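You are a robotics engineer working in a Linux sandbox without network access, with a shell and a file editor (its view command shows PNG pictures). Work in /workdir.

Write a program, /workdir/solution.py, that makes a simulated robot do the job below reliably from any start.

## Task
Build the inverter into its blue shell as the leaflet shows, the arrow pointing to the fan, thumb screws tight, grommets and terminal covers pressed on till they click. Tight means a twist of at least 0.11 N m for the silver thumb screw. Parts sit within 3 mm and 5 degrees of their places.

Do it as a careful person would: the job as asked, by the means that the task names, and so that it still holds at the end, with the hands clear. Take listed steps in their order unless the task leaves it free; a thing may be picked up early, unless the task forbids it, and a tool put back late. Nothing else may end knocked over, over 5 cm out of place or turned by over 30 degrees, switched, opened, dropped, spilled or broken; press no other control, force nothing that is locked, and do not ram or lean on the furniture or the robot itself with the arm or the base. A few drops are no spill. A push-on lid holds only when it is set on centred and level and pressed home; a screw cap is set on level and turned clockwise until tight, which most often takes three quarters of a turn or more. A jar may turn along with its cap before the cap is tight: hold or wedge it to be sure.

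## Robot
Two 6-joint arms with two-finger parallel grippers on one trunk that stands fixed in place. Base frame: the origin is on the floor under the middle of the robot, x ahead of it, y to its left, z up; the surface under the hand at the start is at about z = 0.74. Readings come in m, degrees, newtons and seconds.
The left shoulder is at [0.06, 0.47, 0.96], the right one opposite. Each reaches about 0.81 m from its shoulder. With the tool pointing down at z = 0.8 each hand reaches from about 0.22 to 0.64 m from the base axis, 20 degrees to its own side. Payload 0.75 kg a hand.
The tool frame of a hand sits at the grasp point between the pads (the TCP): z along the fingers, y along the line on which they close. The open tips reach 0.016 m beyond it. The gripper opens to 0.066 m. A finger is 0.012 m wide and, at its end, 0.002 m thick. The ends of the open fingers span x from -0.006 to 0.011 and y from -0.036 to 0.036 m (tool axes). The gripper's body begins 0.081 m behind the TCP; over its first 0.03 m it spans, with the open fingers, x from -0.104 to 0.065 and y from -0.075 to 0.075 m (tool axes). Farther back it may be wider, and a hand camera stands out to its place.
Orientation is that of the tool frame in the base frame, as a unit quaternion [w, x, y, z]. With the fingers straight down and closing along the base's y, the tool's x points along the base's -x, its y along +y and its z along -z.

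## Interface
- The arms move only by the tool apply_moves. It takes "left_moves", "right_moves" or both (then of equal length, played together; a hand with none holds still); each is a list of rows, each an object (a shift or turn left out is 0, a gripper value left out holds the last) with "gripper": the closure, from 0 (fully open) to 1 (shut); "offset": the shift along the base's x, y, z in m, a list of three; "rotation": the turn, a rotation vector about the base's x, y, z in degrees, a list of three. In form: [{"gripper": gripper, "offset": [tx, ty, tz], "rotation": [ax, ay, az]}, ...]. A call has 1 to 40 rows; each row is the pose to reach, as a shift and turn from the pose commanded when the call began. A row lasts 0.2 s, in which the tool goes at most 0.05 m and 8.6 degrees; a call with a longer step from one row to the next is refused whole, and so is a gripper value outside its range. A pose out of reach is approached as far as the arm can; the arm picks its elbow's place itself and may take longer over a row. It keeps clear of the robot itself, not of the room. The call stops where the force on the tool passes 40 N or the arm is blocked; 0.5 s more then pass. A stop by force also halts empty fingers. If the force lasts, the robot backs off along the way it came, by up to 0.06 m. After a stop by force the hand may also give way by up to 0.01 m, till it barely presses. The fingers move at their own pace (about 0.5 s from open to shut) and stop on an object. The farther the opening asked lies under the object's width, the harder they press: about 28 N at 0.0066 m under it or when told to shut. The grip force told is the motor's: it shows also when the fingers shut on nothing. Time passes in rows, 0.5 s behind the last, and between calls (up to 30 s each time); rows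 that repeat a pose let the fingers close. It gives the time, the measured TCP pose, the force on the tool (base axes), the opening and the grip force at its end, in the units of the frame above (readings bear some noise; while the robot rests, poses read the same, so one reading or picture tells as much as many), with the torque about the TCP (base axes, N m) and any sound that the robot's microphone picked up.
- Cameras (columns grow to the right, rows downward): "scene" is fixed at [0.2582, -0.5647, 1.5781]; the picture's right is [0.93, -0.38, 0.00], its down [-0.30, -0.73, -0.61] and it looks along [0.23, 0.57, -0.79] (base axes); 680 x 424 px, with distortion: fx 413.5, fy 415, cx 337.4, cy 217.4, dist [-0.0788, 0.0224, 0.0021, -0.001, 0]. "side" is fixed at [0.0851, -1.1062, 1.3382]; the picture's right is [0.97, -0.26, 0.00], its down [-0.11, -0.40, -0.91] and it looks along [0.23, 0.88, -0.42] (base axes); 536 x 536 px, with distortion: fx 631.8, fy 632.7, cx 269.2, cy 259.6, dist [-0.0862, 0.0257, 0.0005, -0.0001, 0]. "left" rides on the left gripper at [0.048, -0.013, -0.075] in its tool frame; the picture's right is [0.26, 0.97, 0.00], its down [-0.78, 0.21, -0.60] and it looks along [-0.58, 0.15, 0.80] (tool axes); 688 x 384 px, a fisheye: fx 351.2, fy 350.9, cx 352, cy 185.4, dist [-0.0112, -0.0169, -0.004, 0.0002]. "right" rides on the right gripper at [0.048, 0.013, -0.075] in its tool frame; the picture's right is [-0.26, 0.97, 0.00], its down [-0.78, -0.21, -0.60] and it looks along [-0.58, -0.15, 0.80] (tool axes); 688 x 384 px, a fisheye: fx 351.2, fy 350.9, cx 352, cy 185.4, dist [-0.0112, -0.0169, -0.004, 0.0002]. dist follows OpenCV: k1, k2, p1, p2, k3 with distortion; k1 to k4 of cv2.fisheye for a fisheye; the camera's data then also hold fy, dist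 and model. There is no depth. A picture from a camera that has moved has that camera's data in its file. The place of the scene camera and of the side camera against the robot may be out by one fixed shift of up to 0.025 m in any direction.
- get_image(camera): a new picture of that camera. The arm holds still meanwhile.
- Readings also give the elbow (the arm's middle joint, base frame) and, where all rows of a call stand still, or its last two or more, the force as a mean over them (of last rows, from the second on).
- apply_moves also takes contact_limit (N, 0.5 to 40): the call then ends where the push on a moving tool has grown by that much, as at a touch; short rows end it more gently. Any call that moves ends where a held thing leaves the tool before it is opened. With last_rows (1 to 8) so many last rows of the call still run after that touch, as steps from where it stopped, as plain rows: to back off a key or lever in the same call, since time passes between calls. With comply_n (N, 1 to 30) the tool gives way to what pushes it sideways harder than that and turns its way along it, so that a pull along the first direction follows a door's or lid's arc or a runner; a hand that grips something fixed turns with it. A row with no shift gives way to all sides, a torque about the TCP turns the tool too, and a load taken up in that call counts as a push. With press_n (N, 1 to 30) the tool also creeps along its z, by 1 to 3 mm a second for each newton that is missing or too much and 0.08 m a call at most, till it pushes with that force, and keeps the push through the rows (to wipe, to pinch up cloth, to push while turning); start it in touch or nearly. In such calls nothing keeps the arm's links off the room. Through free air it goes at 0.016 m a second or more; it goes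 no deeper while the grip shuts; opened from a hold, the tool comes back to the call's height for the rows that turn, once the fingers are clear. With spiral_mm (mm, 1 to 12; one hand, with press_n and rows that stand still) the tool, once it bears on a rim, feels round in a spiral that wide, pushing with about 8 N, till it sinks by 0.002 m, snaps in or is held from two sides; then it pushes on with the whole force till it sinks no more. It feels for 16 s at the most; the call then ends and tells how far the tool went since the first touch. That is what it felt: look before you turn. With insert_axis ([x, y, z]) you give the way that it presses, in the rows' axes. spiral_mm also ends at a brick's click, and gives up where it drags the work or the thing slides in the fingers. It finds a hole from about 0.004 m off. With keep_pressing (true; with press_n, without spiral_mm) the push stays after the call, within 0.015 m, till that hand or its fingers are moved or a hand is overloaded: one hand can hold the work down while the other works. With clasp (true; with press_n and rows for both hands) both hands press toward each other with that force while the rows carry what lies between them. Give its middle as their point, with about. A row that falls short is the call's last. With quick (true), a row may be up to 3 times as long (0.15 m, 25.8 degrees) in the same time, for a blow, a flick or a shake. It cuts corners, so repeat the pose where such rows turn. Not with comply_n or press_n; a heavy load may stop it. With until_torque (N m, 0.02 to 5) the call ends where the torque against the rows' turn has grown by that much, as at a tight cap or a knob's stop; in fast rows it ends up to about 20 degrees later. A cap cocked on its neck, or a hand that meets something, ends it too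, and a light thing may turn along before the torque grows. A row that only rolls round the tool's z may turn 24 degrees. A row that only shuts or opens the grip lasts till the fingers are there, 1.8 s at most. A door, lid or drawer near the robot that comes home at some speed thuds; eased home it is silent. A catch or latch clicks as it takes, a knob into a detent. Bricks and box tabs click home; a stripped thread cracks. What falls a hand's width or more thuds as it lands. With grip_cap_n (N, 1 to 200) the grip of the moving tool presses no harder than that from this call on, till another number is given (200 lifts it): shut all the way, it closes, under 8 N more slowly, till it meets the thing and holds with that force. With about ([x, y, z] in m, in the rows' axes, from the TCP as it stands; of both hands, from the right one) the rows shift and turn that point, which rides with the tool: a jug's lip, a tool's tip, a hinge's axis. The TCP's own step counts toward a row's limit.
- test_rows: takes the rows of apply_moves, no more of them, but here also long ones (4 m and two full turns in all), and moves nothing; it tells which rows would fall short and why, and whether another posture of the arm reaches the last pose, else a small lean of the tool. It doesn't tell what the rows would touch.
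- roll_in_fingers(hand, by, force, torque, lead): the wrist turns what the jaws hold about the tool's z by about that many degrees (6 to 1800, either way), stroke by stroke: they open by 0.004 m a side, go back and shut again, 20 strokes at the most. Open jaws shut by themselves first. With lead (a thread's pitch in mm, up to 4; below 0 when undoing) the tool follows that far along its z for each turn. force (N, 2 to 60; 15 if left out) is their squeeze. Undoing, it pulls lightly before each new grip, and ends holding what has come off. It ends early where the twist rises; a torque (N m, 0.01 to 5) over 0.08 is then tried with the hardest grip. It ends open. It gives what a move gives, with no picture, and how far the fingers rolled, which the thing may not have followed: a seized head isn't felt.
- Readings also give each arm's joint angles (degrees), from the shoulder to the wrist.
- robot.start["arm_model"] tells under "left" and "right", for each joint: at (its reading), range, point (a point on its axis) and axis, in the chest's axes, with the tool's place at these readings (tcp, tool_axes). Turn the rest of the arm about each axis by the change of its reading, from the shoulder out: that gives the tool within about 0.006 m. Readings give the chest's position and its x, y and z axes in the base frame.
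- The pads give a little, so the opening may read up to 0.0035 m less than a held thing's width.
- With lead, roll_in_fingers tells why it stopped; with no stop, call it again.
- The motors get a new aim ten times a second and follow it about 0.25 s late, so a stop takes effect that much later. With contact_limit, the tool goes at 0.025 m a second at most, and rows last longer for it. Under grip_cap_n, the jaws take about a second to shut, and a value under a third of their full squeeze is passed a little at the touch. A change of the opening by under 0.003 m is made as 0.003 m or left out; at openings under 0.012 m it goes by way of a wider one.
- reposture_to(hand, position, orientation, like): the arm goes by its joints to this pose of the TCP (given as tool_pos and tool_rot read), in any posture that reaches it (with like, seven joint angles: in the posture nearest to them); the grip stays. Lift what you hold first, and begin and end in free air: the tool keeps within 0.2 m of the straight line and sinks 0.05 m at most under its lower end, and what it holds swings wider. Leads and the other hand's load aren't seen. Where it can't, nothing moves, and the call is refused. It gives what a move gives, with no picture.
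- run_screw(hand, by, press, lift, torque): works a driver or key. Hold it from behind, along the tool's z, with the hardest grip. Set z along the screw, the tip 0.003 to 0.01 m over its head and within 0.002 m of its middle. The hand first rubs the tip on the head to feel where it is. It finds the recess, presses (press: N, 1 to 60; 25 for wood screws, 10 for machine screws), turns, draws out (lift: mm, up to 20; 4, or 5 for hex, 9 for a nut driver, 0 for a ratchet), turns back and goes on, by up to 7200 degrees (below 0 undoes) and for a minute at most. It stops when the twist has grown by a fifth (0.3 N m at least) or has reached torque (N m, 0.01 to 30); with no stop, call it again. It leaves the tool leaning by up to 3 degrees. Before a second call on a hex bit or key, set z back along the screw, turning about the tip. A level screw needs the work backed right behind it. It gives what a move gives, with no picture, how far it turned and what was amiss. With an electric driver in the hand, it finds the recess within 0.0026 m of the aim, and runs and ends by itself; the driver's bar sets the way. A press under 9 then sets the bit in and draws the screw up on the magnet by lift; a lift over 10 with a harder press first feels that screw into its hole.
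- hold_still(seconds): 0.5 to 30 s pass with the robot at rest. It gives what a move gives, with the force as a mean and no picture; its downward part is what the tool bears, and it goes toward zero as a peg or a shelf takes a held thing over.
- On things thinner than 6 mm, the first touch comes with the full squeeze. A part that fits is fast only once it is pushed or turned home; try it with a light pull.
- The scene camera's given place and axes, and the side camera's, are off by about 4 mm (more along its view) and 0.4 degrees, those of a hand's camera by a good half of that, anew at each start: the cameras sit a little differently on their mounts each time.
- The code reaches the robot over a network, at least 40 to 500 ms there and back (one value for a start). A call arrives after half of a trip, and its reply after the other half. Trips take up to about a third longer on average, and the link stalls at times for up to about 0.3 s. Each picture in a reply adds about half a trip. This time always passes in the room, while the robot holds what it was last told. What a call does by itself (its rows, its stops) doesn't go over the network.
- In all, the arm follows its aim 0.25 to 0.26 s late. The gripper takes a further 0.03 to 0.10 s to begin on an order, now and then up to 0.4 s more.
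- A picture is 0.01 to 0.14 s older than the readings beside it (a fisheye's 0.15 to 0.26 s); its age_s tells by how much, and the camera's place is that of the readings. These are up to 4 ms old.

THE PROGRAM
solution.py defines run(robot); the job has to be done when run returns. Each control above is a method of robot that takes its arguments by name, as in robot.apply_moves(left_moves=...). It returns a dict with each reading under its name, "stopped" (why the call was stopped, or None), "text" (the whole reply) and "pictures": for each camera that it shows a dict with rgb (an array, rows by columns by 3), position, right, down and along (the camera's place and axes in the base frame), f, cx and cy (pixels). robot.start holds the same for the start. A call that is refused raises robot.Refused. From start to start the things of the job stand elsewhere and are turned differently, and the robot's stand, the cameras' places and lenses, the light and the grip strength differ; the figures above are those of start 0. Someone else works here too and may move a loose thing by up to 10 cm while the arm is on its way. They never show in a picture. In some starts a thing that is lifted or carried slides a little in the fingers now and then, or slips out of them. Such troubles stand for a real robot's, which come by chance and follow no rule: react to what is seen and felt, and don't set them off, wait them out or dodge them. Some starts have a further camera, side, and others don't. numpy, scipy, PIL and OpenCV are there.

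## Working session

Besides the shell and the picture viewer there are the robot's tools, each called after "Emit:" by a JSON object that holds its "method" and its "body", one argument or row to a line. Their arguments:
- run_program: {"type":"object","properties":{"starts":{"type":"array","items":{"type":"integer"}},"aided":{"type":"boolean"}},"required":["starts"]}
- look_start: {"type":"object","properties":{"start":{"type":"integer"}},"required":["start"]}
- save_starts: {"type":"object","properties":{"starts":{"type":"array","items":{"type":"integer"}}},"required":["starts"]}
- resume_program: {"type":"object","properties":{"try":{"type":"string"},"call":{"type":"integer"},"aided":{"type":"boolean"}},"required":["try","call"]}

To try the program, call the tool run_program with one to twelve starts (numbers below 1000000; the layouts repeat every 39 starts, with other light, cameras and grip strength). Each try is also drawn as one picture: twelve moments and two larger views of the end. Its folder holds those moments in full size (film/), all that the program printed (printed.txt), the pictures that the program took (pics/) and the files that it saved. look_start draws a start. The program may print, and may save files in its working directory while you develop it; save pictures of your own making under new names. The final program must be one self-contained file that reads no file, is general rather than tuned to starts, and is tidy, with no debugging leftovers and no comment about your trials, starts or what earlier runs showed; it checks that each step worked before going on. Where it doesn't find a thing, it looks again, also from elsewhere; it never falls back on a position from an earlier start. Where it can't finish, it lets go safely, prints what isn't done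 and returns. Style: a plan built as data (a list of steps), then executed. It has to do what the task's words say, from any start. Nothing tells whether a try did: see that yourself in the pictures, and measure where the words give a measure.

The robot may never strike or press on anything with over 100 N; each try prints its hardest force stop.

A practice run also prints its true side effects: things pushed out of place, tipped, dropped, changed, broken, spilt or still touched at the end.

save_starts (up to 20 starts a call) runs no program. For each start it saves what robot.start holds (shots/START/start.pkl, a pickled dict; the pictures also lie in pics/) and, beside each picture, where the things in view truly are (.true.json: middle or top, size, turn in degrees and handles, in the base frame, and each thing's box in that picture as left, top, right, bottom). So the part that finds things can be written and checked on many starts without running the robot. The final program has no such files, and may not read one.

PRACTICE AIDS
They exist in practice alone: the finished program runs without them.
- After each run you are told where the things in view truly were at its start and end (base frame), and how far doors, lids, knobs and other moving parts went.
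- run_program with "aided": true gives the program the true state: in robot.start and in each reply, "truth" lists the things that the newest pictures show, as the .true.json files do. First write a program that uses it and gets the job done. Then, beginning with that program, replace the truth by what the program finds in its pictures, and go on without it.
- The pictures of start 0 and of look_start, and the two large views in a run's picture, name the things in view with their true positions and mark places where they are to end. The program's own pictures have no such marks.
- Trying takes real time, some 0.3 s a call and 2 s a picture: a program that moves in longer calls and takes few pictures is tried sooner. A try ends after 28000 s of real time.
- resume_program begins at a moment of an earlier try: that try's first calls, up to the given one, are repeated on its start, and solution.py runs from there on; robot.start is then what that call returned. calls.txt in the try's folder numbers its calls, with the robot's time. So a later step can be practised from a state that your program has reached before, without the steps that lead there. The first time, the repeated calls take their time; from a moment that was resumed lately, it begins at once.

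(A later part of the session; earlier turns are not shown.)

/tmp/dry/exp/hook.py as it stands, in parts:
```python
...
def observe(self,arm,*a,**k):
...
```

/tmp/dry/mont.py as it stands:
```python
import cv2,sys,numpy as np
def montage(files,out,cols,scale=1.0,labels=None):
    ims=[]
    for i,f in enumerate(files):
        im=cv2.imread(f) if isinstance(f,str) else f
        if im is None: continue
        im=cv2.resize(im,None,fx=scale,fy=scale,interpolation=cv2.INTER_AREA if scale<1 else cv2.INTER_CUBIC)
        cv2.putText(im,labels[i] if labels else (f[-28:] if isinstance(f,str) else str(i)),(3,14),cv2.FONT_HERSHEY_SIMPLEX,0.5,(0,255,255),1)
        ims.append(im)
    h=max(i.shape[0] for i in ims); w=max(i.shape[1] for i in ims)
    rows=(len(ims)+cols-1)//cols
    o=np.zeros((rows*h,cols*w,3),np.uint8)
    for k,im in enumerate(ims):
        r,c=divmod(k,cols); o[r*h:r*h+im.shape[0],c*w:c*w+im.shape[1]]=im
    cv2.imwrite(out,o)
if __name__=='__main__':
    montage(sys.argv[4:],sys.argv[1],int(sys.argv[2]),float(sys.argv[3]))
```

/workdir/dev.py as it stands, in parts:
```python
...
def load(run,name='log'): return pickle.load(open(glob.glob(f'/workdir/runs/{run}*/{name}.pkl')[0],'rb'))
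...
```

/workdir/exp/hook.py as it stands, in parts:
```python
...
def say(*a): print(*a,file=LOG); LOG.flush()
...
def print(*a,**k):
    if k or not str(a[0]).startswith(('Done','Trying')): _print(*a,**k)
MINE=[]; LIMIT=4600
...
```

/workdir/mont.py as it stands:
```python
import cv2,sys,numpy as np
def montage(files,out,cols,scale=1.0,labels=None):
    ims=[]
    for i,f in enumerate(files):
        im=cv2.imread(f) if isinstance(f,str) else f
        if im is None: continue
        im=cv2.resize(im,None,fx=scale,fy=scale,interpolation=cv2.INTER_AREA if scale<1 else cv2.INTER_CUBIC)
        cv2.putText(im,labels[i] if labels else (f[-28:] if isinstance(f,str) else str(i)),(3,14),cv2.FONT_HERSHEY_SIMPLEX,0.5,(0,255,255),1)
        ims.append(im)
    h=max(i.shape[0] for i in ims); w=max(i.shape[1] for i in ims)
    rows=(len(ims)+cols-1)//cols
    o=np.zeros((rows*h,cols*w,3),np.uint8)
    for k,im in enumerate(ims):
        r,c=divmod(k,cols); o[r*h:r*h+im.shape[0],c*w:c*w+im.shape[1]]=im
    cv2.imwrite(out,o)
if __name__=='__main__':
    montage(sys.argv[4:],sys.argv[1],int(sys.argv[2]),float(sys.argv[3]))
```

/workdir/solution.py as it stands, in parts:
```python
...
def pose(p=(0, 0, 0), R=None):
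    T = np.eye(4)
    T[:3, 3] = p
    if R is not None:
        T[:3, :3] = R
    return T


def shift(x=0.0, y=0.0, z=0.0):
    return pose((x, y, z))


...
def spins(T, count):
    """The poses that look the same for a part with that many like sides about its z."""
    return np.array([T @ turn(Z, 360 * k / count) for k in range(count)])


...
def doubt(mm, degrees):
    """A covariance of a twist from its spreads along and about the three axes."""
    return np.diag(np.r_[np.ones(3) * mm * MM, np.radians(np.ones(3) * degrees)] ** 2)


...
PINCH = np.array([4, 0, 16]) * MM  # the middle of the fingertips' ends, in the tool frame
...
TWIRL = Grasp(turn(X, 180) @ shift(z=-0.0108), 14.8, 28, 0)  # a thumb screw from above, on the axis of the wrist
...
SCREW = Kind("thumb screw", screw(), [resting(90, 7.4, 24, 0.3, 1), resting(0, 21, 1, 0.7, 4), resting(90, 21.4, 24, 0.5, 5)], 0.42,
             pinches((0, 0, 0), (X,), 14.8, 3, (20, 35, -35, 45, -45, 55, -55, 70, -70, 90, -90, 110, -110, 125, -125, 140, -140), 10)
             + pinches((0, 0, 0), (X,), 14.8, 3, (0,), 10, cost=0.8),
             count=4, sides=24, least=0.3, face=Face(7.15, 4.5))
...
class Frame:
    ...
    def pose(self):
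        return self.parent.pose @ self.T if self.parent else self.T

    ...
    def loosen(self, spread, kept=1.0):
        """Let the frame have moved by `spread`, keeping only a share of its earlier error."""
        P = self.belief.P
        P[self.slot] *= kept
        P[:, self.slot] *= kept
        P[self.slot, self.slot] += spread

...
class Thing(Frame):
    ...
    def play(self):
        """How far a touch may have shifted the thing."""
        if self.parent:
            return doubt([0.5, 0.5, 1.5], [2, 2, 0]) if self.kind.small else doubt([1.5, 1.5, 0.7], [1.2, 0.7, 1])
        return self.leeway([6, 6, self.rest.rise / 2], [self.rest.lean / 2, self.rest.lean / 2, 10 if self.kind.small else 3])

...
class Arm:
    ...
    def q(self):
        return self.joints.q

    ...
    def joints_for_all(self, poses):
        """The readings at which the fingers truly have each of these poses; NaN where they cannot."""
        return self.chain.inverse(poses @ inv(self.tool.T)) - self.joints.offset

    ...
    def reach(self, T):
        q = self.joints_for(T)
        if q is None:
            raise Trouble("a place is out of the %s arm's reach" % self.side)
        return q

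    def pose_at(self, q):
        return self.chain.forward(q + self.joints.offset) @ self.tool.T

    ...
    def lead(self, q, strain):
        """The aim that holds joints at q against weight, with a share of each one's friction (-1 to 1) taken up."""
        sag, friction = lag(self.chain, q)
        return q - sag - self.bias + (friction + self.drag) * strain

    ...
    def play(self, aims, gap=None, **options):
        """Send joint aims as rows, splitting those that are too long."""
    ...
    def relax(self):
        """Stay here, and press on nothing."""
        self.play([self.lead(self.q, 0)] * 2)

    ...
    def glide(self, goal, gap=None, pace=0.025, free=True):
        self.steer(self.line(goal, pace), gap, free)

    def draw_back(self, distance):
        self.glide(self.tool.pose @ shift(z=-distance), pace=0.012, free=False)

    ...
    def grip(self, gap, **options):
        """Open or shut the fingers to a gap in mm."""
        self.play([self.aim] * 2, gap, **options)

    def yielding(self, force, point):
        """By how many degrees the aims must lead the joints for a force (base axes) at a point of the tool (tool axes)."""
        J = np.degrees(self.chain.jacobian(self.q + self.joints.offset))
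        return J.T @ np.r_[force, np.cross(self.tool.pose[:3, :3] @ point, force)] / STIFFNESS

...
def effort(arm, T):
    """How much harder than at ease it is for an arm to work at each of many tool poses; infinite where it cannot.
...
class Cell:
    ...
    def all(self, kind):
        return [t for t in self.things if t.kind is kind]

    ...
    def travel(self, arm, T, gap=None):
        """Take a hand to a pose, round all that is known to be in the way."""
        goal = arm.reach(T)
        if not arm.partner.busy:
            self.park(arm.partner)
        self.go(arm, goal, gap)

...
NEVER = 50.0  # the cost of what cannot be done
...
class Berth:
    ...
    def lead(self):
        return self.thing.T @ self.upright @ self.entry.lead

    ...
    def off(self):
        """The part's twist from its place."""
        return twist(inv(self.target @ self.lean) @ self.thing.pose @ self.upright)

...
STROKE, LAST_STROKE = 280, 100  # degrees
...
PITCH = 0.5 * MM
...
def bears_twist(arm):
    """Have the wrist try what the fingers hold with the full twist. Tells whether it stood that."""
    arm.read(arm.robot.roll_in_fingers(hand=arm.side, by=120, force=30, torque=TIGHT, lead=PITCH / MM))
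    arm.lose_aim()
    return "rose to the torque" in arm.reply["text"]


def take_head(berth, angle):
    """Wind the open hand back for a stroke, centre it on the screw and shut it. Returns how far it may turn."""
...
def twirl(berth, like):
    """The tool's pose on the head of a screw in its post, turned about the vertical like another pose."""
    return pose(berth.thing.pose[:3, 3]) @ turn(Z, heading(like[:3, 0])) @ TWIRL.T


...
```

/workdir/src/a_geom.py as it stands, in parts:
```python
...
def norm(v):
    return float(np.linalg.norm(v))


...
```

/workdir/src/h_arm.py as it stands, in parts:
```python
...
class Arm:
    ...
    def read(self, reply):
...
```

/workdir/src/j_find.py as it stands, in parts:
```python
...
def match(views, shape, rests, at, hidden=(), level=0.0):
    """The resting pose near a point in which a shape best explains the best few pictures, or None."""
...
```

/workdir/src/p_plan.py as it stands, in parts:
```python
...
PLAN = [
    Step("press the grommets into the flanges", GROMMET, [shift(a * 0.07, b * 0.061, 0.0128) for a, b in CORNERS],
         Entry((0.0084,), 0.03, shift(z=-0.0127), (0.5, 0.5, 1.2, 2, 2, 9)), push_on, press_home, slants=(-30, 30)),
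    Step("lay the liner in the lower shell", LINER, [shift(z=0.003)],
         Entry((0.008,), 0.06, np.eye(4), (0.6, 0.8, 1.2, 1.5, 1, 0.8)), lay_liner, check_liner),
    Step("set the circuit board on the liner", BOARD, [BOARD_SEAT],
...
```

```bash
cd /workdir && for s in 12 14 21 25 33 7 3; do echo "## $s"; grep -E "wind|bears|TROUBLE.*(left the tool|did not shut on the thumb screw')|bring scr.* seat" runs/040_start$s/log.txt | awk '/bring/{printf "\n>"} /wind/{printf " %s:%d,%d", ($2==280?"":"s"), $3*1000, $4*1000} /bears/{printf " B%s", substr($2,1,1)} /TROUBLE/{printf " !"} END{print ""}' | grep ':' ; done
```

```text
## 12
> :40,0 :20,60 :20,60 :70,20 :60,-40 :-30,30 :90,10 :50,170 s:70,120 BT
> :30,40 s:10,40 s:30,40 :-20,40 :60,50 :60,100 :40,40 :60,80 s:0,0 ! :60,110 :100,180 BT
> :-30,20 s:20,30 s:0,0 s:-10,40 :-20,0 s:-20,50 s:70,60 :60,100 s:0,0 ! s:125,125 BT
> :30,-10 :10,20 :40,70 :30,40 :50,10 :30,60 s:50,40 :10,90 s:0,0 ! :30,125 s:0,0 ! :80,125 ! s:0,0 ! :125,125 s:160,60 BT
## 14
> :80,100 s:-10,90 :60,80 s:70,40 :-30,60 s:20,40 :110,10 s:-30,90 s:0,10 s:0,0 ! :125,125 ! s:130,110 s:120,130 BT
> :40,0 :10,-10 :40,10 :0,-20 :50,60 :70,50 :70,20 :0,60 :90,50 :110,110 BT
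## 21
> :50,20 :30,-10 :30,-10 s:10,70 :30,10 s:-10,70 s:-40,50 :90,120 s:50,130 BT
> :80,20 s:100,20 :50,-20 s:0,60 :-10,-30 :-10,40 :90,0 :20,120 s:0,0 ! s:125,125 BT
> :20,-10 :50,20 :-20,30 :-10,-40 :40,90 :20,20 s:-20,40 s:-20,110 :130,20 s:0,0 ! :110,125 ! s:60,100 :130,120 BT
> s:0,0 s:30,50 :30,50 :50,90 s:30,20 :20,30 :40,40 :30,20 :100,140 s:50,120 BF s:0,0 ! :125,125 s:100,110 BT
## 25
> :-40,30 s:30,-20 :20,10 :0,20 :40,40 :-10,40 :40,30 s:20,-10 s:50,110 s:0,0 ! s:125,125 BT
> :30,60 :20,10 :-40,20 :20,20 :70,60 :60,0 :10,40 :30,70 s:50,50 :40,140 s:80,110 BT
> :20,50 :20,60 :60,80 :40,40 :40,30 s:50,30 :60,60 s:30,130 :60,140 BT
> :50,60 s:30,10 :0,20 :-20,50 :10,20 :50,0 :70,30 :50,20 :120,100 s:80,130 BT
## 33
> :40,50 s:50,10 :80,0 s:20,-20 s:60,30 s:-10,20 :50,-20 :40,50 s:140,120 BT
> :60,-20 s:50,0 :30,30 s:-20,20 :50,20 :20,0 :10,-20 :100,110 s:140,120 BF s:170,220 ! s:0,0 ! s:60,125 s:140,70 BT
> :60,110 :-20,10 :110,90 s:20,40 :50,80 :-50,10 :60,0 :0,10 :100,160 s:140,110 BT
> :80,50 :40,30 :0,-10 :10,50 :70,50 :70,10 :50,80 :40,140 s:90,120 BF s:0,0 ! :125,125 s:60,130 BT
## 7
> :-20,20 :60,50 :40,-10 :-10,10 :80,20 :40,-10 :30,-20 :0,100 :100,50 :140,80 BT
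> :30,70 :60,60 :70,0 s:90,40 :0,40 :-10,-50 :60,60 :-30,80 s:0,0 ! :125,125 s:0,0 ! s:0,0 ! s:130,125 ! ! ! !
## 3
> :70,30 s:80,20 :90,60 :30,60 s:40,-40 s:40,70 :50,0 :50,80 :110,80 s:100,120 BT
> :0,30 :50,-10 :90,60 s:50,-10 s:70,70 s:20,10 s:40,50 s:60,140 s:40,100 BT
> :10,50 :30,20 :30,70 :20,-20 s:30,30 :90,0 :110,30 :40,70 s:0,0 ! :40,125 s:20,130 :60,150 BT
> :30,-10 :-30,50 :10,10 :50,20 :-40,20 :20,10 :40,30 :70,-20 :120,50 :10,120 s:90,150 BF s:0,0 ! s:125,125 s:160,120 BT
```

```bash
cd /workdir; grep -n "CHECKPOINT\|^STEP" runs/040_start25/log.txt | sed -n 14,40p | tr '\n' ' '; echo; sed -n 535,552p runs/040_start25/log.txt | cut -c1-220
```

```text
310:CHECKPOINT 365 705.0 335:STEP circuit board 758 336:CHECKPOINT 397 758.0 338:CHECKPOINT 397 758.0 357:STEP thermal pad 793 358:CHECKPOINT 418 793.1 360:CHECKPOINT 418 793.1 379:STEP fan end 864 380:CHECKPOINT 453 864.2 416:CHECKPOINT 495 952.0 436:STEP outlet end 1027 437:CHECKPOINT 535 1027.2 439:CHECKPOINT 535 1027.2 480:STEP upper shell 1162 481:CHECKPOINT 607 1162.4 483:CHECKPOINT 607 1162.4 553:CHECKPOINT 767 1443.4 555:CHECKPOINT 767 1443.4 627:CHECKPOINT 926 1734.5 629:CHECKPOINT 926 1734.5 716:CHECKPOINT 1103 2057.7 730:CHECKPOINT 1125 2100.2 821:STEP thumb screw 2424 822:CHECKPOINT 1309 2423.5 824:CHECKPOINT 1309 2423.5 852:STEP red cover 2526 853:CHECKPOINT 1363 2526.4 
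 s n=6 left=3.55 [-0.6 -0.6 -2.1 -0.7  0.3 -0.1]
  head [ 0.3  0.3 -0.2] TRUEOFF[-0.2  0.4  1.6] y17 t0
  wind 279 0.020 -0.010 gap 13.3 F [1.9 2.9 0.3]
 o193 r low:0.92/1.7 strip:0.88/0.7 scr0:0.58/2.5 scr3:0.57/0.3 | 
 s n=1 left=0.68 [ 0.3 -0.   0.4 -0.7  0.1  0. ]
  head [ 0.6  0.3 -0.2] TRUEOFF[-0.2  0.4  1.6] y11 t0
  wind 279 0.050 0.110 gap 13.7 F [-2.5 -3.6  0.4]
 o194 r low:0.94/1.6 strip:0.88/0.6 scr0:0.58/2.0 scr3:0.56/0.2 | 
 s n=4 left=1.33 [-0.4 -0.7 -0.6 -0.8 -0.  -0.1]
  head [ 0.7  0.4 -0.3] TRUEOFF[-0.2  0.4  1.6] y34 t0
   !! 1413.6 stopped in row 10 (right hand): the held thing left the tool; the commanded pose is now the measured one
   TROUBLE ('the right hand was stopped in row 10 (right hand): the held thing left the tool; the commanded pose is now the measured one',) @ play < wind < tighten < carry_out < run < <module>
  wind 279 0.125 0.125 gap 0.0 F [0.9 0.5 1.2]
 o195 r low:0.77/5.7 strip:0.96/0.8 rack:0.69/0.4 out:0.37/6.1 scr0:0.95/6.1 gro0:0.56/5.6 gro1:0.64/5.1 | 
 s n=6 left=2.28 [ 1.1  0.7 -1.4  1.6  0.  -0.4]
  head [0.4 0.4 0.4] TRUEOFF[0.1 0.7 1.6] y27 t0
   !! 1439.8 fingers rolled: 8.0 | strokes: 2 | stopped: the twist at the wrist rose to the torque asked for
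  bears True
```

```bash
cd /workdir && cp -r src old/src_ctx12 && cat > exp/t_until.py <<'EOF'
def tighten(berth):
    cell, screw = berth.cell, berth.thing
    poses = spins(pose(screw.pose[:3, 3]), 6) @ TWIRL.T @ shift(z=-0.035)
    costs = np.array([np.minimum(effort(arm, poses), NEVER) + np.isnan(arm.joints_for_all(poses)[:, 0]) for arm in cell.arms])
    side, k = np.unravel_index(costs.argmin(), costs.shape)
    arm = berth.arm = cell.arms[side]
    over = arm.reach(poses[k])
    cell.travel(arm, arm.pose_at(np.r_[over[:5], -arm.chain.sense * STROKE / 2]), TWIRL.opening)
    for short in (0.014, 0.002):
        view = cell.observe(arm, screw)
        arm.glide(twirl(berth, arm.tool.pose) @ shift(z=-short), pace=0.006)
    RISE=[0.05,0.08,0.03,0.05][sum(t.seat is not None for t in cell.all(SCREW))-1]
    say('RISE',RISE); stops=0
    try:
        for n in range(14):
            angle = take_head(berth, STROKE)
            start = arm.lead(arm.q, 0) + arm.yielding(-2 * Z, PINCH); q0=arm.q[5]; T0=arm.tool.pose
            arm.play([start])
            try:
                arm.play([start + arm.clockwise * angle]*3, until_torque=RISE); stop=False
            except Stopped: stop=True; stops+=1
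            say(f'  wind {angle:.0f} got {abs(arm.q[5]-q0):.0f} stop {stop} M {arm.moment[2]:.3f} gap {arm.gap:.1f} moved',(arm.tool.pose-T0)[:3,3]*1e3,'F',arm.force)
            arm.relax()
            if stops>=2 and bears_twist(arm): return
            arm.grip(TWIRL.opening)
            screw.T = screw.T @ shift(z=-np.clip(berth.off[2], 0, PITCH * angle / 360))
            screw.loosen(doubt([0.25, 0.25, 0.15], 0))
    finally:
        arm.grip(TWIRL.opening)
        arm.draw_back(0.035)
MINE.extend(['red cover','black cover'])
EOF
cat build.py; python build.py exp/hook.py exp/t_until.py && tail -5 solution.py
```

```text
import sys,glob
"""build.py [extra files]: concatenates src/*.py (all, or those before the letter given as -x) and extras into solution.py"""
args=sys.argv[1:]; upto='z'
if args and args[0].startswith('-'): upto=args.pop(0)[1]
s=''.join(open(f).read() for f in sorted(glob.glob('/workdir/src/*.py')) if f.split('/')[-1][0]<=upto)
for a in args: s+='\n\n'+open(a).read()
if args: s='import os; os.environ["OMP_NUM_THREADS"]=os.environ["OPENBLAS_NUM_THREADS"]="1"\n'+s
open('/workdir/solution.py','w').write(s); compile(s,'solution.py','exec'); print(len(s.splitlines()),'lines')
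3189 lines
            screw.loosen(doubt([0.25, 0.25, 0.15], 0))
    finally:
        arm.grip(TWIRL.opening)
        arm.draw_back(0.035)
MINE.extend(['red cover','black cover'])
```

Emit:
{"method": "resume_program", "body": {
  "try": "040_start25",
  "call": 607,
  "aided": true
}}

```text
start 25: the program ran to its end; ended at 2317 s after 664 calls; force stops 0; side effects: none; picture: runs/041_start25/film.png
truly, at the start (base frame, m): blue lower shell middle [0.48, 0.137, 0.769], turned -88.0 degrees; pale green insulating liner middle [0.525, 0.395, 0.758], turned -90.0 degrees; tested circuit board middle [0.398, 0.417, 0.764], turned 12.0 degrees; pink thermal pad middle [0.61, 0.395, 0.758], turned -90.0 degrees; blue finned upper shell middle [0.379, -0.227, 0.761], turned -104.0 degrees; black fan end middle [0.57, -0.099, 0.771], turned 180.0 degrees; black outlet end middle [0.57, -0.17, 0.77], turned 0.0 degrees; black rubber grommet middle [0.36, -0.064, 0.749], turned -123.0 degrees; silver thumb screw middle [0.317, 0.214, 0.747], turned -73.0 degrees; black rubber grommet middle [0.319, 0.054, 0.749], turned 71.0 degrees; silver thumb screw middle [0.399, -0.029, 0.747], turned -129.0 degrees; black rubber grommet middle [0.583, 0.256, 0.749], turned 16.0 degrees; silver thumb screw middle [0.428, 0.296, 0.747], turned 140.0 degrees; black rubber grommet middle [0.652, 0.082, 0.749], turned -112.0 degrees; silver thumb screw middle [0.33, 0.174, 0.747], turned -154.0 degrees; black terminal cover middle [0.537, -0.26, 0.749], turned -56.0 degrees
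truly, at the end (base frame, m): blue lower shell middle [0.523, 0.182, 0.769], turned 29.0 degrees; pale green insulating liner middle [0.524, 0.182, 0.745], turned 30.0 degrees; tested circuit board middle [0.523, 0.182, 0.771], turned 119.0 degrees; pink thermal pad middle [0.489, 0.195, 0.797], turned -150.0 degrees; blue finned upper shell middle [0.523, 0.182, 0.791], turned -151.0 degrees; black fan end middle [0.421, 0.125, 0.771], turned -61.0 degrees; black outlet end middle [0.615, 0.234, 0.77], turned 119.0 degrees; black rubber grommet middle [0.492, 0.095, 0.75], turned 101.0 degrees; silver thumb screw middle [0.453, 0.1, 0.803], turned 138.0 degrees; black rubber grommet middle [0.614, 0.163, 0.751], turned 102.0 degrees; silver thumb screw middle [0.63, 0.199, 0.803], turned -104.0 degrees; black rubber grommet middle [0.432, 0.201, 0.751], turned -76.0 degrees; silver thumb screw middle [0.417, 0.165, 0.803], turned 146.0 degrees; black rubber grommet middle [0.554, 0.27, 0.75], turned -80.0 degrees; silver thumb screw middle [0.593, 0.264, 0.803], turned 54.0 degrees; black terminal cover middle [0.537, -0.26, 0.749], turned -56.0 degrees
```

```bash
cd /workdir && grep -E "RISE|wind |bears|!!" runs/041_start25/log.txt | grep -v TROUBLE | sed -E 's/ +/ /g; s/; the commanded pose.*//' | cut -c1-150
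```

```text
 wind 280 0.090 0.000 gap 13.7 F [-2.2 -0.7 0.3]
 wind 280 0.030 0.010 gap 13.3 F [-7.9 -7.6 -0.4]
 wind 280 0.040 0.040 gap 13.3 F [-0.8 -1.5 0.5]
 wind 280 0.020 0.020 gap 13.3 F [ 2.1 3.1 -0.1]
 wind 280 0.060 0.110 gap 13.7 F [-3.6 -4.1 -1.3]
 wind 280 0.040 0.050 gap 13.3 F [-1.9 -1.2 0.4]
 wind 280 -0.030 0.050 gap 13.3 F [4.6 3.8 0.4]
 wind 280 0.080 0.070 gap 13.3 F [2.1 2.1 0.8]
 !! 1401.5 stopped in row 8 (right hand): the held thing left the tool
 wind 280 0.125 0.125 gap 0.0 F [4.6 6.3 2.9]
 !! 1428.3 fingers rolled: 0.0 | strokes: 2 | stopped: the twist at the wrist rose to the torque asked for
 bears True
 wind 280 0.040 0.060 gap 13.7 F [-2.3 1.7 -0.9]
 wind 280 -0.020 0.040 gap 13.3 F [-4. 2.2 -1.1]
 wind 280 0.030 0.010 gap 13.3 F [-3.4 3.3 -0.7]
 wind 280 0.030 0.050 gap 13.7 F [-2.1 1.3 -0.7]
 wind 280 0.080 0.020 gap 13.7 F [-0.3 0.6 -0.1]
 wind 280 0.040 0.040 gap 13.3 F [-3. 1. -0.4]
 wind 280 0.000 0.040 gap 13.3 F [-2.4 1.5 0.6]
 wind 280 0.070 0.130 gap 13.3 F [-4.2 3. -0.9]
 wind 100 0.100 0.090 gap 13.3 F [ 5.6 -4.8 2.7]
 !! 1668.3 fingers rolled: 8.0 | strokes: 2 | stopped: the twist at the wrist rose to the torque asked for
 bears True
 wind 280 0.050 0.070 gap 13.3 F [ 8.5 -5.8 0.7]
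 wind 280 0.000 0.000 gap 13.7 F [ 7.5 -5.9 0.5]
 wind 280 0.020 0.040 gap 13.7 F [ 7.5 -5.2 -0.1]
 wind 280 0.010 0.010 gap 13.3 F [ 6.9 -5.8 0.4]
 wind 280 0.030 0.040 gap 13.3 F [ 1.3 -1. -0.1]
 wind 280 0.000 0.030 gap 13.7 F [-7.8 5.2 0.4]
 wind 280 0.000 0.070 gap 13.3 F [ 2.7 -3.9 -0.5]
 wind 280 0.030 0.080 gap 13.7 F [ 3.2 -0.9 1.3]
 !! 1940.3 stopped in row 7 (left hand): the held thing left the tool
 wind 280 0.125 0.125 gap 0.0 F [-4.6 3.1 -1.2]
 !! 1965.3 fingers rolled: 0.0 | strokes: 2 | stopped: the twist at the wrist rose to the torque asked for
 bears True
 wind 280 -0.020 0.040 gap 13.3 F [-7.6 4.3 -0.6]
 wind 280 0.010 0.020 gap 13.3 F [0.5 0. 0.1]
 wind 280 0.030 -0.020 gap 13.7 F [ 0.4 -0.3 0.1]
 wind 279 0.030 0.030 gap 13.3 F [-6.5 2.8 0.7]
 wind 280 0.020 0.020 gap 13.3 F [ 1. -0.6 -0.2]
 wind 280 0.060 0.000 gap 13.7 F [-4.4 2.8 -0.2]
 wind 280 0.070 0.050 gap 13.7 F [ 3. -1. -1.]
 wind 280 0.050 0.110 gap 13.3 F [ 3.2 -0.6 -0.9]
 !! 2283.1 stopped in row 8 (left hand): the held thing left the tool
 wind 280 0.125 0.125 gap 0.0 F [ 1. -0.9 2.5]
 !! 2308.5 fingers rolled: 15.0 | strokes: 2 | stopped: the twist at the wrist rose to the torque asked for
 bears True
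```

```bash
cd /workdir && sed -i 's/RISE=\[0.05,0.08,0.03,0.05\]/RISE=[0.05,0.03,0.03,0.05]/' exp/t_until.py && cat >> exp/t_until.py <<'EOF'
PLAN[7].secure=tighten
MINE.append('thumb screw/2')
EOF
python build.py exp/hook.py exp/t_until.py
```

```text
3191 lines
```

Emit:
{"method": "resume_program", "body": {
  "try": "040_start25",
  "call": 607,
  "aided": true
}}

```text
start 25: the program ran to its end; ended at 1644 s after 308 calls; force stops 0; side effects: none; picture: runs/042_start25/film.png
truly, at the start (base frame, m): blue lower shell middle [0.48, 0.137, 0.769], turned -88.0 degrees; pale green insulating liner middle [0.525, 0.395, 0.758], turned -90.0 degrees; tested circuit board middle [0.398, 0.417, 0.764], turned 12.0 degrees; pink thermal pad middle [0.61, 0.395, 0.758], turned -90.0 degrees; blue finned upper shell middle [0.379, -0.227, 0.761], turned -104.0 degrees; black fan end middle [0.57, -0.099, 0.771], turned 180.0 degrees; black outlet end middle [0.57, -0.17, 0.77], turned 0.0 degrees; black rubber grommet middle [0.36, -0.064, 0.749], turned -123.0 degrees; silver thumb screw middle [0.317, 0.214, 0.747], turned -73.0 degrees; black rubber grommet middle [0.319, 0.054, 0.749], turned 71.0 degrees; silver thumb screw middle [0.399, -0.029, 0.747], turned -129.0 degrees; black rubber grommet middle [0.583, 0.256, 0.749], turned 16.0 degrees; silver thumb screw middle [0.428, 0.296, 0.747], turned 140.0 degrees; black rubber grommet middle [0.652, 0.082, 0.749], turned -112.0 degrees; silver thumb screw middle [0.33, 0.174, 0.747], turned -154.0 degrees; black terminal cover middle [0.537, -0.26, 0.749], turned -56.0 degrees
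truly, at the end (base frame, m): blue lower shell middle [0.454, 0.037, 0.769], turned -93.0 degrees; blue finned upper shell middle [0.454, 0.037, 0.791], turned 87.0 degrees; black fan end middle [0.46, 0.153, 0.771], turned 177.0 degrees; black outlet end middle [0.447, -0.069, 0.77], turned -3.0 degrees; black rubber grommet middle [0.396, 0.11, 0.75], turned -21.0 degrees; silver thumb screw middle [0.317, 0.214, 0.747], turned -73.0 degrees; black rubber grommet middle [0.389, -0.03, 0.751], turned -21.0 degrees; silver thumb screw middle [0.411, -0.062, 0.803], turned 168.0 degrees; black rubber grommet middle [0.518, 0.103, 0.751], turned 162.0 degrees; silver thumb screw middle [0.428, 0.296, 0.747], turned 140.0 degrees; black rubber grommet middle [0.511, -0.037, 0.75], turned 157.0 degrees; silver thumb screw middle [0.33, 0.174, 0.747], turned -154.0 degrees; black terminal cover middle [0.537, -0.26, 0.749], turned -56.0 degrees; red terminal cover middle [0.622, -0.252, 0.749], turned -140.0 degrees; white push rivet middle [0.415, -0.582, 0.756], turned -90.0 degrees; white push rivet middle [0.415, -0.622, 0.756], turned -90.0 degrees
FAILED thumb screw enough
```

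```bash
cd /workdir && grep -E "RISE|wind |bears|!!" runs/042_start25/log.txt | grep -v TROUBLE | sed -E 's/ +/ /g; s/; the commanded pose.*//' | cut -c1-170
```

```text
RISE 0.05
 wind 281 got 281 stop False M 0.020 gap 13.7 moved [-1.2 0.5 0. ] F [2.2 2. 1.1]
 wind 279 got 279 stop False M 0.050 gap 13.3 moved [-1.7 -0. -0.1] F [2.1 3.8 0. ]
 wind 280 got 279 stop False M 0.050 gap 13.3 moved [-1.2 -0.1 0. ] F [ 4.9 5.3 -0.1]
 wind 280 got 279 stop False M 0.040 gap 13.3 moved [-1.9 -0.6 0.3] F [0.7 0.9 0.3]
 wind 279 got 279 stop False M 0.010 gap 13.7 moved [-2.1 -0.4 0.3] F [-0.7 0.8 1.8]
 wind 280 got 279 stop False M 0.010 gap 13.3 moved [-2.1 0. 0.3] F [ 0.2 -0.9 -0.2]
 wind 280 got 279 stop False M 0.030 gap 13.3 moved [-2.6 0.7 -0. ] F [-1. -0.6 0. ]
 !! 1375.2 stopped in row 12 (right hand): the torque grew by the amount asked
 wind 279 got 232 stop True M -0.220 gap 13.3 moved [-3.3 0.8 0.9] F [2.1 1.3 3. ]
 !! REFUSED apply_moves row 1 steps farther than a row can; nothing moved
RISE 0.05
 !! 1431.3 stopped in row 2 (right hand): the torque grew by the amount asked
 wind 280 got 4 stop True M -0.090 gap 13.7 moved [-0.1 -0.2 -0. ] F [-2.8 -2.2 -0.3]
 !! REFUSED apply_moves row 1 steps farther than a row can; nothing moved
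RISE 0.05
 !! 1479.0 stopped in row 2 (right hand): the torque grew by the amount asked
 wind 280 got 3 stop True M -0.040 gap 13.3 moved [ 0.3 -0.2 0. ] F [-1.4 -1.3 0. ]
 !! REFUSED apply_moves row 1 steps farther than a row can; nothing moved
RISE 0.05
 !! 1523.3 stopped in row 3 (right hand): the torque grew by the amount asked
 wind 280 got 19 stop True M -0.080 gap 13.3 moved [ 0.5 -0.7 0. ] F [3.9 3.7 0.5]
 !! REFUSED apply_moves row 1 steps farther than a row can; nothing moved
RISE 0.05
 !! 1576.5 stopped in row 2 (right hand): the torque grew by the amount asked
 wind 280 got 4 stop True M -0.070 gap 13.3 moved [ 0.1 -0.2 -0.2] F [-1. -0.5 0.5]
 !! REFUSED apply_moves row 1 steps farther than a row can; nothing moved
RISE 0.05
 !! 1626.2 stopped in row 2 (right hand): the torque grew by the amount asked
 wind 280 got 7 stop True M -0.080 gap 13.3 moved [-0.3 -0.3 0.1] F [ 1.3 1.7 -0.1]
 !! REFUSED apply_moves row 1 steps farther than a row can; nothing moved
```

```bash
cd /workdir && cat dev.py | head -30; cat > /tmp/e.py <<'EOF'
import pickle,re,glob,numpy as np
for d in sorted(glob.glob('/workdir/runs/04[01]_start*')):
    L=open(d+'/log.txt').read().split('\n'); out=[]; last=None; row=[]
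    for i,l in enumerate(L):
        if 'bring scr' in l and row: out.append(row); row=[]
        m=re.match(r'  wind (\d+) (\S+) (\S+) gap 13',l)
        if m and int(m[1])>250 and L[i+1].startswith(' o'):
            n=int(L[i+1].split()[0][1:]); o=pickle.load(open(f'{d}/o{n:03d}.pkl','rb'))
            T=o['tool']; S=min((p for nm,p in o['things'] if nm=='thumb screw'),key=lambda p:np.linalg.norm(p[:3,3]-T[:3,3]))
            sh=np.array([.06,.47 if o['side']=='left' else -.47]); inw=sh-T[:2,3]; inw/=np.linalg.norm(inw); t=np.array([-inw[1],inw[0]])
            tip=(T@[0,0,.0108,1])[:3]; dl=(tip-S[:3,3])*1e3
            row.append((o['side'][0],dl[:2]@t/1.29,dl[:2]@inw,dl[2]))
    if row: out.append(row)
    print(d[-8:],' | '.join(f"{r[0][0]} e={np.mean([x[1] for x in r]):.1f}±{np.std([x[1] for x in r]):.1f} in={np.mean([x[2] for x in r]):.1f} z={np.mean([x[3] for x in r]):.1f}" for r in out))
EOF
python /tmp/e.py
```

```text
import os; os.environ["OMP_NUM_THREADS"]=os.environ["OPENBLAS_NUM_THREADS"]="1"
import pickle,glob,json,os,sys,time
for _f in sorted(glob.glob('/workdir/src/*.py')): exec(compile(open(_f).read(),_f,'exec'))
from mont import montage
np.set_printoptions(linewidth=200,precision=2,suppress=True)
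def load(run,name='log'): return pickle.load(open(glob.glob(f'/workdir/runs/{run}*/{name}.pkl')[0],'rb'))
def overlay(view,items,scale=2,crop=None,gamma=0.75):
    im=(255*(view.rgb[:,:,::-1]/255.)**gamma).astype(np.uint8)
    im=cv2.resize(im,None,fx=scale,fy=scale,interpolation=cv2.INTER_CUBIC)
    cols=[(0,0,255),(0,255,0),(255,0,255),(0,255,255),(255,255,0)]
    for k,(shape,T) in enumerate(items):
        Tc=inv(view.T)@T
        idx=shape.outline(inv(Tc)[:3,3]); P=apply(Tc,shape.samples[idx,:3]); uv=view.pixels(P[P[:,2]>.01])
        for u,v in (uv+.5)*scale-.5:
            if -5<u<1e4 and -5<v<1e4: cv2.circle(im,(int(round(u)),int(round(v))),0 if scale<2.5 else 1,cols[k%5],-1)
    if crop is not None:
        x0,y0,x1,y1=[int(c*scale) for c in crop]; im=im[y0:y1,x0:x1]
    return np.ascontiguousarray(im)
def crop_at(v,p,half=50,scale=3,items=()):
    u,w=np.clip(v.project(np.array(p)).astype(int),half,v.size-half)
    return overlay(v,items,scale,(u-half,w-half,u+half,w+half))
def rect(v,F,o,ax,ay,x,y,res=5,gamma=.6,step=10):
    xs=np.arange(x[0],x[1],1/res); ys=np.arange(y[1],y[0],-1/res); P=np.array(o)+xs[None,:,None]*np.array(ax)+ys[:,None,None]*np.array(ay)
    uv=v.project(apply(F,P*MM)).astype(np.float32); im=cv2.remap(v.rgb[:,:,::-1].copy(),uv[...,0],uv[...,1],cv2.INTER_CUBIC); im=(255*(im/255.)**gamma).astype(np.uint8)
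    for a in range(-400,400,step):
        for b in range(-400,400,step):
            if x[0]<a<x[1] and y[0]<b<y[1]: cv2.circle(im,(int((a-x[0])*res),int((y[1]-b)*res)),1,(0,255,255),-1)
        if x[0]<a<x[1]: cv2.putText(im,str(a),(int((a-x[0])*res)-10,im.shape[0]-4),0,.35,(0,255,0),1)
        if y[0]<a<y[1]: cv2.putText(im,str(a),(1,int((y[1]-a)*res)+4),0,.35,(0,255,0),1)
    return im
_start12 r e=-0.7±0.3 in=-0.4 z=0.7 | r e=-0.2±0.4 in=0.5 z=0.3 | l e=-1.5±0.3 in=-0.8 z=0.9 | l e=-0.7±0.2 in=1.5 z=-0.5
_start14 r e=-1.6±1.0 in=-0.4 z=0.6 | r e=-0.5±0.2 in=-1.5 z=2.1
_start21 l e=-0.2±0.3 in=-0.5 z=1.0 | l e=-0.5±0.3 in=-0.3 z=0.4 | r e=-0.7±0.5 in=-0.3 z=0.8 | l e=-0.2±0.4 in=0.3 z=1.7
_start25 r e=-0.6±0.4 in=-0.6 z=1.5 | l e=-0.5±0.3 in=0.1 z=0.4 | l e=-0.2±0.4 in=-0.8 z=1.2 | l e=-0.7±0.5 in=0.2 z=0.8
_start29 
0_start3 r e=-0.6±0.9 in=1.3 z=-0.6 | l e=-0.4±0.4 in=0.3 z=0.0 | l e=-0.3±0.3 in=-0.1 z=0.3 | r e=-0.4±0.8 in=0.5 z=0.3
_start33 l e=-0.2±0.4 in=0.2 z=0.7 | r e=0.7±1.6 in=0.7 z=0.1 | l e=-0.3±0.6 in=-0.5 z=1.1 | l e=-1.1±0.5 in=-0.5 z=0.1
_start37 
0_start7 r e=-0.5±0.4 in=-1.3 z=0.8 | l e=-0.9±0.5 in=-1.1 z=1.7
_start25 r e=-0.6±0.4 in=0.9 z=-0.2 | l e=-0.3±0.3 in=0.2 z=0.5 | l e=-0.3±0.3 in=0.3 z=0.0 | l e=-0.5±0.6 in=-0.8 z=1.1
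```

```bash
cd /workdir && for s in 21 33 37 29 12 3; do echo "## $s"; grep -E "slide to|slid |take low|^STEP|TROUBLE.*(no way|lower shell)" runs/040_start$s/log.txt | sed -E 's/ +/ /g; s/\[ /[/g; s/\. / /g; s/\.\]/]/g; s/== t=([0-9]+) c=[0-9]+ cpu=[0-9]+//' | awk '/slide to/{gsub(/[\[\]]/,""); to=$3","$4","$5" n"$6} /take low/{a=$0; sub(/.* t[0-9]+ /,"",a); split(a,b," "); arm=substr(b[1],1,1) b[3]} /slid /{gsub(/[\[\]]/," "); printf "%s>%s=%s,%s,%s; ", arm, to, $3,$4,$6} /^STEP/{printf "[%s] ", substr($2,1,3)} /TROUBLE/{printf "! "} END{print ""}' | cut -c1-1500; done
```

```text
## 21
[gro] [lin] [cir] [the] [fan] l0>0.4,0.1,-90 n9=371,80,y-89; [out] [upp] [thu] l0>0.4,0.1,0 n7=418,59,y0; ! l0>0.4,0.1,15 n3=429,99,y14; ! l0>0.5,0.1,15 n4=483,114,y14; l0>0.5,0.1,15 n2=484,115,y14; l0>0.5,0.1,15 n2=485,115,y14; l0>0.5,0.1,15 n2=485,115,y14; l0>0.5,0.1,15 n2=485,115,y14; l0>0.5,0.1,15 n2=485,115,y14; l0>0.5,0.1,15 n2=485,115,y14; l0>0.5,0.1,15 n2=486,115,y14; l0>0.5,0.1,15 n2=485,115,y14; l0>0.5,0.1,15 n2=486,115,y14; l0>0.5,0.1,15 n2=486,115,y14; l0>0.5,0.1,15 n2=491,122,y15; [red] ! [bla] 
## 33
[gro] [lin] [cir] [the] [fan] [out] [upp] l0>0.4,0.1,15 n7=430,118,y14; [thu] ! l0>0.4,0.1,0 n3=423,64,y1; ! l0>0.4,0,0 n3=412,4,y2; ! r0>0.4,-0,-15 n3=412,-19,y-12; r0>0.4,-0,-15 n2=412,-18,y-12; r0>0.4,-0,-15 n2=412,-18,y-12; r0>0.4,-0,-15 n2=411,-19,y-11; r0>0.4,-0,-15 n2=411,-19,y-11; r0>0.4,-0,-15 n2=411,-20,y-11; r0>0.4,-0,-15 n2=411,-20,y-11; r0>0.4,-0,-15 n2=411,-20,y-11; r0>0.4,-0,-15 n2=410,-18,y-12; r0>0.4,-0,-15 n2=410,-18,y-12; r0>0.4,-0,-15 n2=409,-19,y-12; r0>0.4,-0,-15 n2=409,-19,y-12; r0>0.4,-0,-15 n2=409,-20,y-12; r0>0.4,-0,-15 n2=409,-20,y-12; r0>0.4,-0,-15 n2=409,-20,y-11; r0>0.4,-0,-15 n2=409,-21,y-11; r0>0.4,-0,-15 n2=409,-21,y-11; r0>0.4,-0,-15 n2=408,-22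,y-11; r0>0.4,-0,-15 n2=409,-17,y-13; r0>0.4,-0,-15 n2=409,-17,y-13; ! l22>0.4,0,-15 n3=423,37,y-16; l0>0.4,0,-15 n2=424,36,y-16; l0>0.4,0,-15 n2=433,42,y-16; ! l0>0.5,0,15 n4=452,40,y14; l0>0.5,0,15 n2=452,40,y14; l0>0.5,0,15 n2=452,39,y14; l0>0.5,0,15 n2=452,39,y14; l0>0.5,0,15 n2=452,39,y14; l0>0.5,0,15 n2=452,38,y14; l0>0.5,0,15 n2=452,38,y14; l0>0.5,0,15 n2=452,39,y14; l0>0.5,0,15 n2=452,39,y14; l0>0.5,0,15 n2=452,39,y14; l0>0.5,0,15 n2=452,38,y14; ! [red] ! l0>0.5,0.1,15 n3=448,95,y13; l0>0.5,0.1,15 n2=448,98,y14; ! l0>0.5,0.1,30 n3=452,140,y30; ! l0>0.4,0.1,30 n3=435,87,y31; l0>0.4,0.1,30 n2=435,87,y31; l0>0.4,0.1,30 n2=434,83,y31; l0>0.4,0.1,30 n2=431,80,y30; ! l0>0.4,0.1,0 n4=420,62,y1; ! l0>0.4,0,0 n3=412,4,y2; l0>0.4,0,0 n2=412,4,y2; l0>0.4,0,0 n2=412,4,y2; l0>0.4,0,0 n2=412,4,y2; l0>0.4,0,0 
## 37
[gro] [lin] [cir] [the] [fan] l0>0.5,0.1,-105 n9=468,78,y-107; ! l0>0.5,0.1,-90 n3=463,71,y-97; l0>0.5,0.1,-90 n2=465,74,y-98; l0>0.5,0.1,-90 n2=465,74,y-98; l0>0.5,0.1,-90 n2=465,74,y-98; l0>0.5,0.1,-90 n2=465,74,y-98; l0>0.5,0.1,-90 n2=465,74,y-98; l0>0.5,0.1,-90 n2=463,73,y-97; l0>0.5,0.1,-90 n2=462,73,y-96; l0>0.5,0.1,-90 n2=463,81,y-91; l0>0.5,0.1,-90 n2=463,80,y-92; l0>0.5,0.1,-90 n2=463,80,y-92; l0>0.5,0.1,-90 n2=464,80,y-92; l0>0.5,0.1,-90 n2=464,80,y-92; l0>0.5,0.1,-90 n2=463,81,y-91; l0>0.5,0.1,-90 n2=464,81,y-91; l0>0.5,0.1,-90 n2=464,81,y-91; l0>0.5,0.1,-90 n2=474,79,y-90; l0>0.5,0.1,-90 n2=475,79,y-90; l0>0.5,0.1,-90 n2=475,79,y-90; l0>0.5,0.1,-90 n2=465,82,y-90; ! ! ! [out] l22>0.5,0.1,-105 n2=476,83,y-101; l0>0.5,0.1,-105 n2=471,84,y-100; l0>0.5,0.1,-105 n2=475,85,y-102; l0>0.5,0.1,-105 n2=472,84,y-101; l0>0.5,0.1,-105 n2=474,85,y-102; l0>0.5,0.1,-105 n2=475,85,y-101; l0>0.5,0.1,-105 n2=473,85,y-101; l0>0.5,0.1,-105 n2=476,85,y-102; l0>0.5,0.1,-105 n2=473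,84,y-100; l0>0.5,0.1,-105 n2=478,85,y-101; l0>0.5,0.1,-105 n2=476,84,y-100; l0>0.5,0.1,-105 n2=466,82,y-105; [upp] [thu] [red] ! [bla] 
## 29
[gro] [lin] [cir] ! l0>0.5,0.1,-15 n3=508,107,y-8; l22>0.5,0.1,-15 n2=518,106,y-13; l22>0.5,0.1,-15 n2=519,104,y-13; l22>0.5,0.1,-15 n2=519,104,y-13; l22>0.5,0.1,-15 n2=519,103,y-13; l22>0.5,0.1,-15 n2=519,103,y-13; l22>0.5,0.1,-15 n2=519,104,y-13; l22>0.5,0.1,-15 n2=519,103,y-13; l22>0.5,0.1,-15 n2=519,104,y-13; l22>0.5,0.1,-15 n2=519,104,y-13; l22>0.5,0.1,-15 n2=519,104,y-14; l22>0.5,0.1,-15 n2=519,105,y-13; l22>0.5,0.1,-15 n2=520,103,y-14; l22>0.5,0.1,-15 n2=520,103,y-14; l22>0.5,0.1,-15 n2=520,104,y-14; l22>0.5,0.1,-15 n2=520,104,y-14; l22>0.5,0.1,-15 n2=520,105,y-15; l22>0.5,0.1,-15 n2=520,106,y-15; l22>0.5,0.1,-15 n2=520,104,y-15; l22>0.5,0.1,-15 n2=520,104,y-15; ! l-22>0.5,0.1,-30 n4=524,68,y-31; ! l-22>0.5,0,-15 n3=520,40,y-18; l22>0.5,0,-15 n2=513,45,y-15; l22>0.5,0,-15 n2=512,43,y-15; ! l22>0.6,0.1,-15 n4=568,59,y-13; ! l-22>0.6,0.1,-15 n2=566,61,y-14; l-22>0.6,0.1,-15 n2=564,60,y-14; l-22>0.6,0.1,-15 n2=566,60,y-14; l-22>0.6,0.1,-15 n2=566,60,y-14; l-22>0.6,0.1,-15 n2=564,61,y-15; l-22>0.6,0.1,-15 n2=566,61,y-15; l-22>0.6,0.1,-15 n2=565,62,y-15; l-22>0.6,0.1,-15 n2=565,62,y-15; l-22>0.6,0.1,-15 n2=564,61,y-15; l-22>0.6,0.1,-15 n2=567,59,y-14; l-22>0.6,0.1,-15 n2=566,58,y-14; l-22>0.6,0.1,-15 n2=564,58,y-14; l-22>0.6,0.1,-15 n2=564,59,y-15; l-22>0.6,0.1,-15 n2=566,63,y-15; l-22>0.6,0.1,-15 n2=561,65,y-17; l-22>0.6,0.1,-15 n2=561,65,y-17; l-22>0.6,0.1,-15 n2=563,64,y-17; l-22>0.6,0.1,-15 n2=561,63,y-17; l-22>0.6,0.1,-15 n2=562,67,y-17; l-22>0.6,0.1,-15 n2=564,63,y-17
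## 12
[gro] [lin] [cir] [the] [fan] ! [out] [upp] [thu] [red] [bla] 
## 3
[gro] [lin] [cir] [the] [fan] l-22>0.5,-0,105 n7=453,-35,y107; l-22>0.5,-0,105 n2=451,-36,y108; [out] [upp] [thu] [red] 
```

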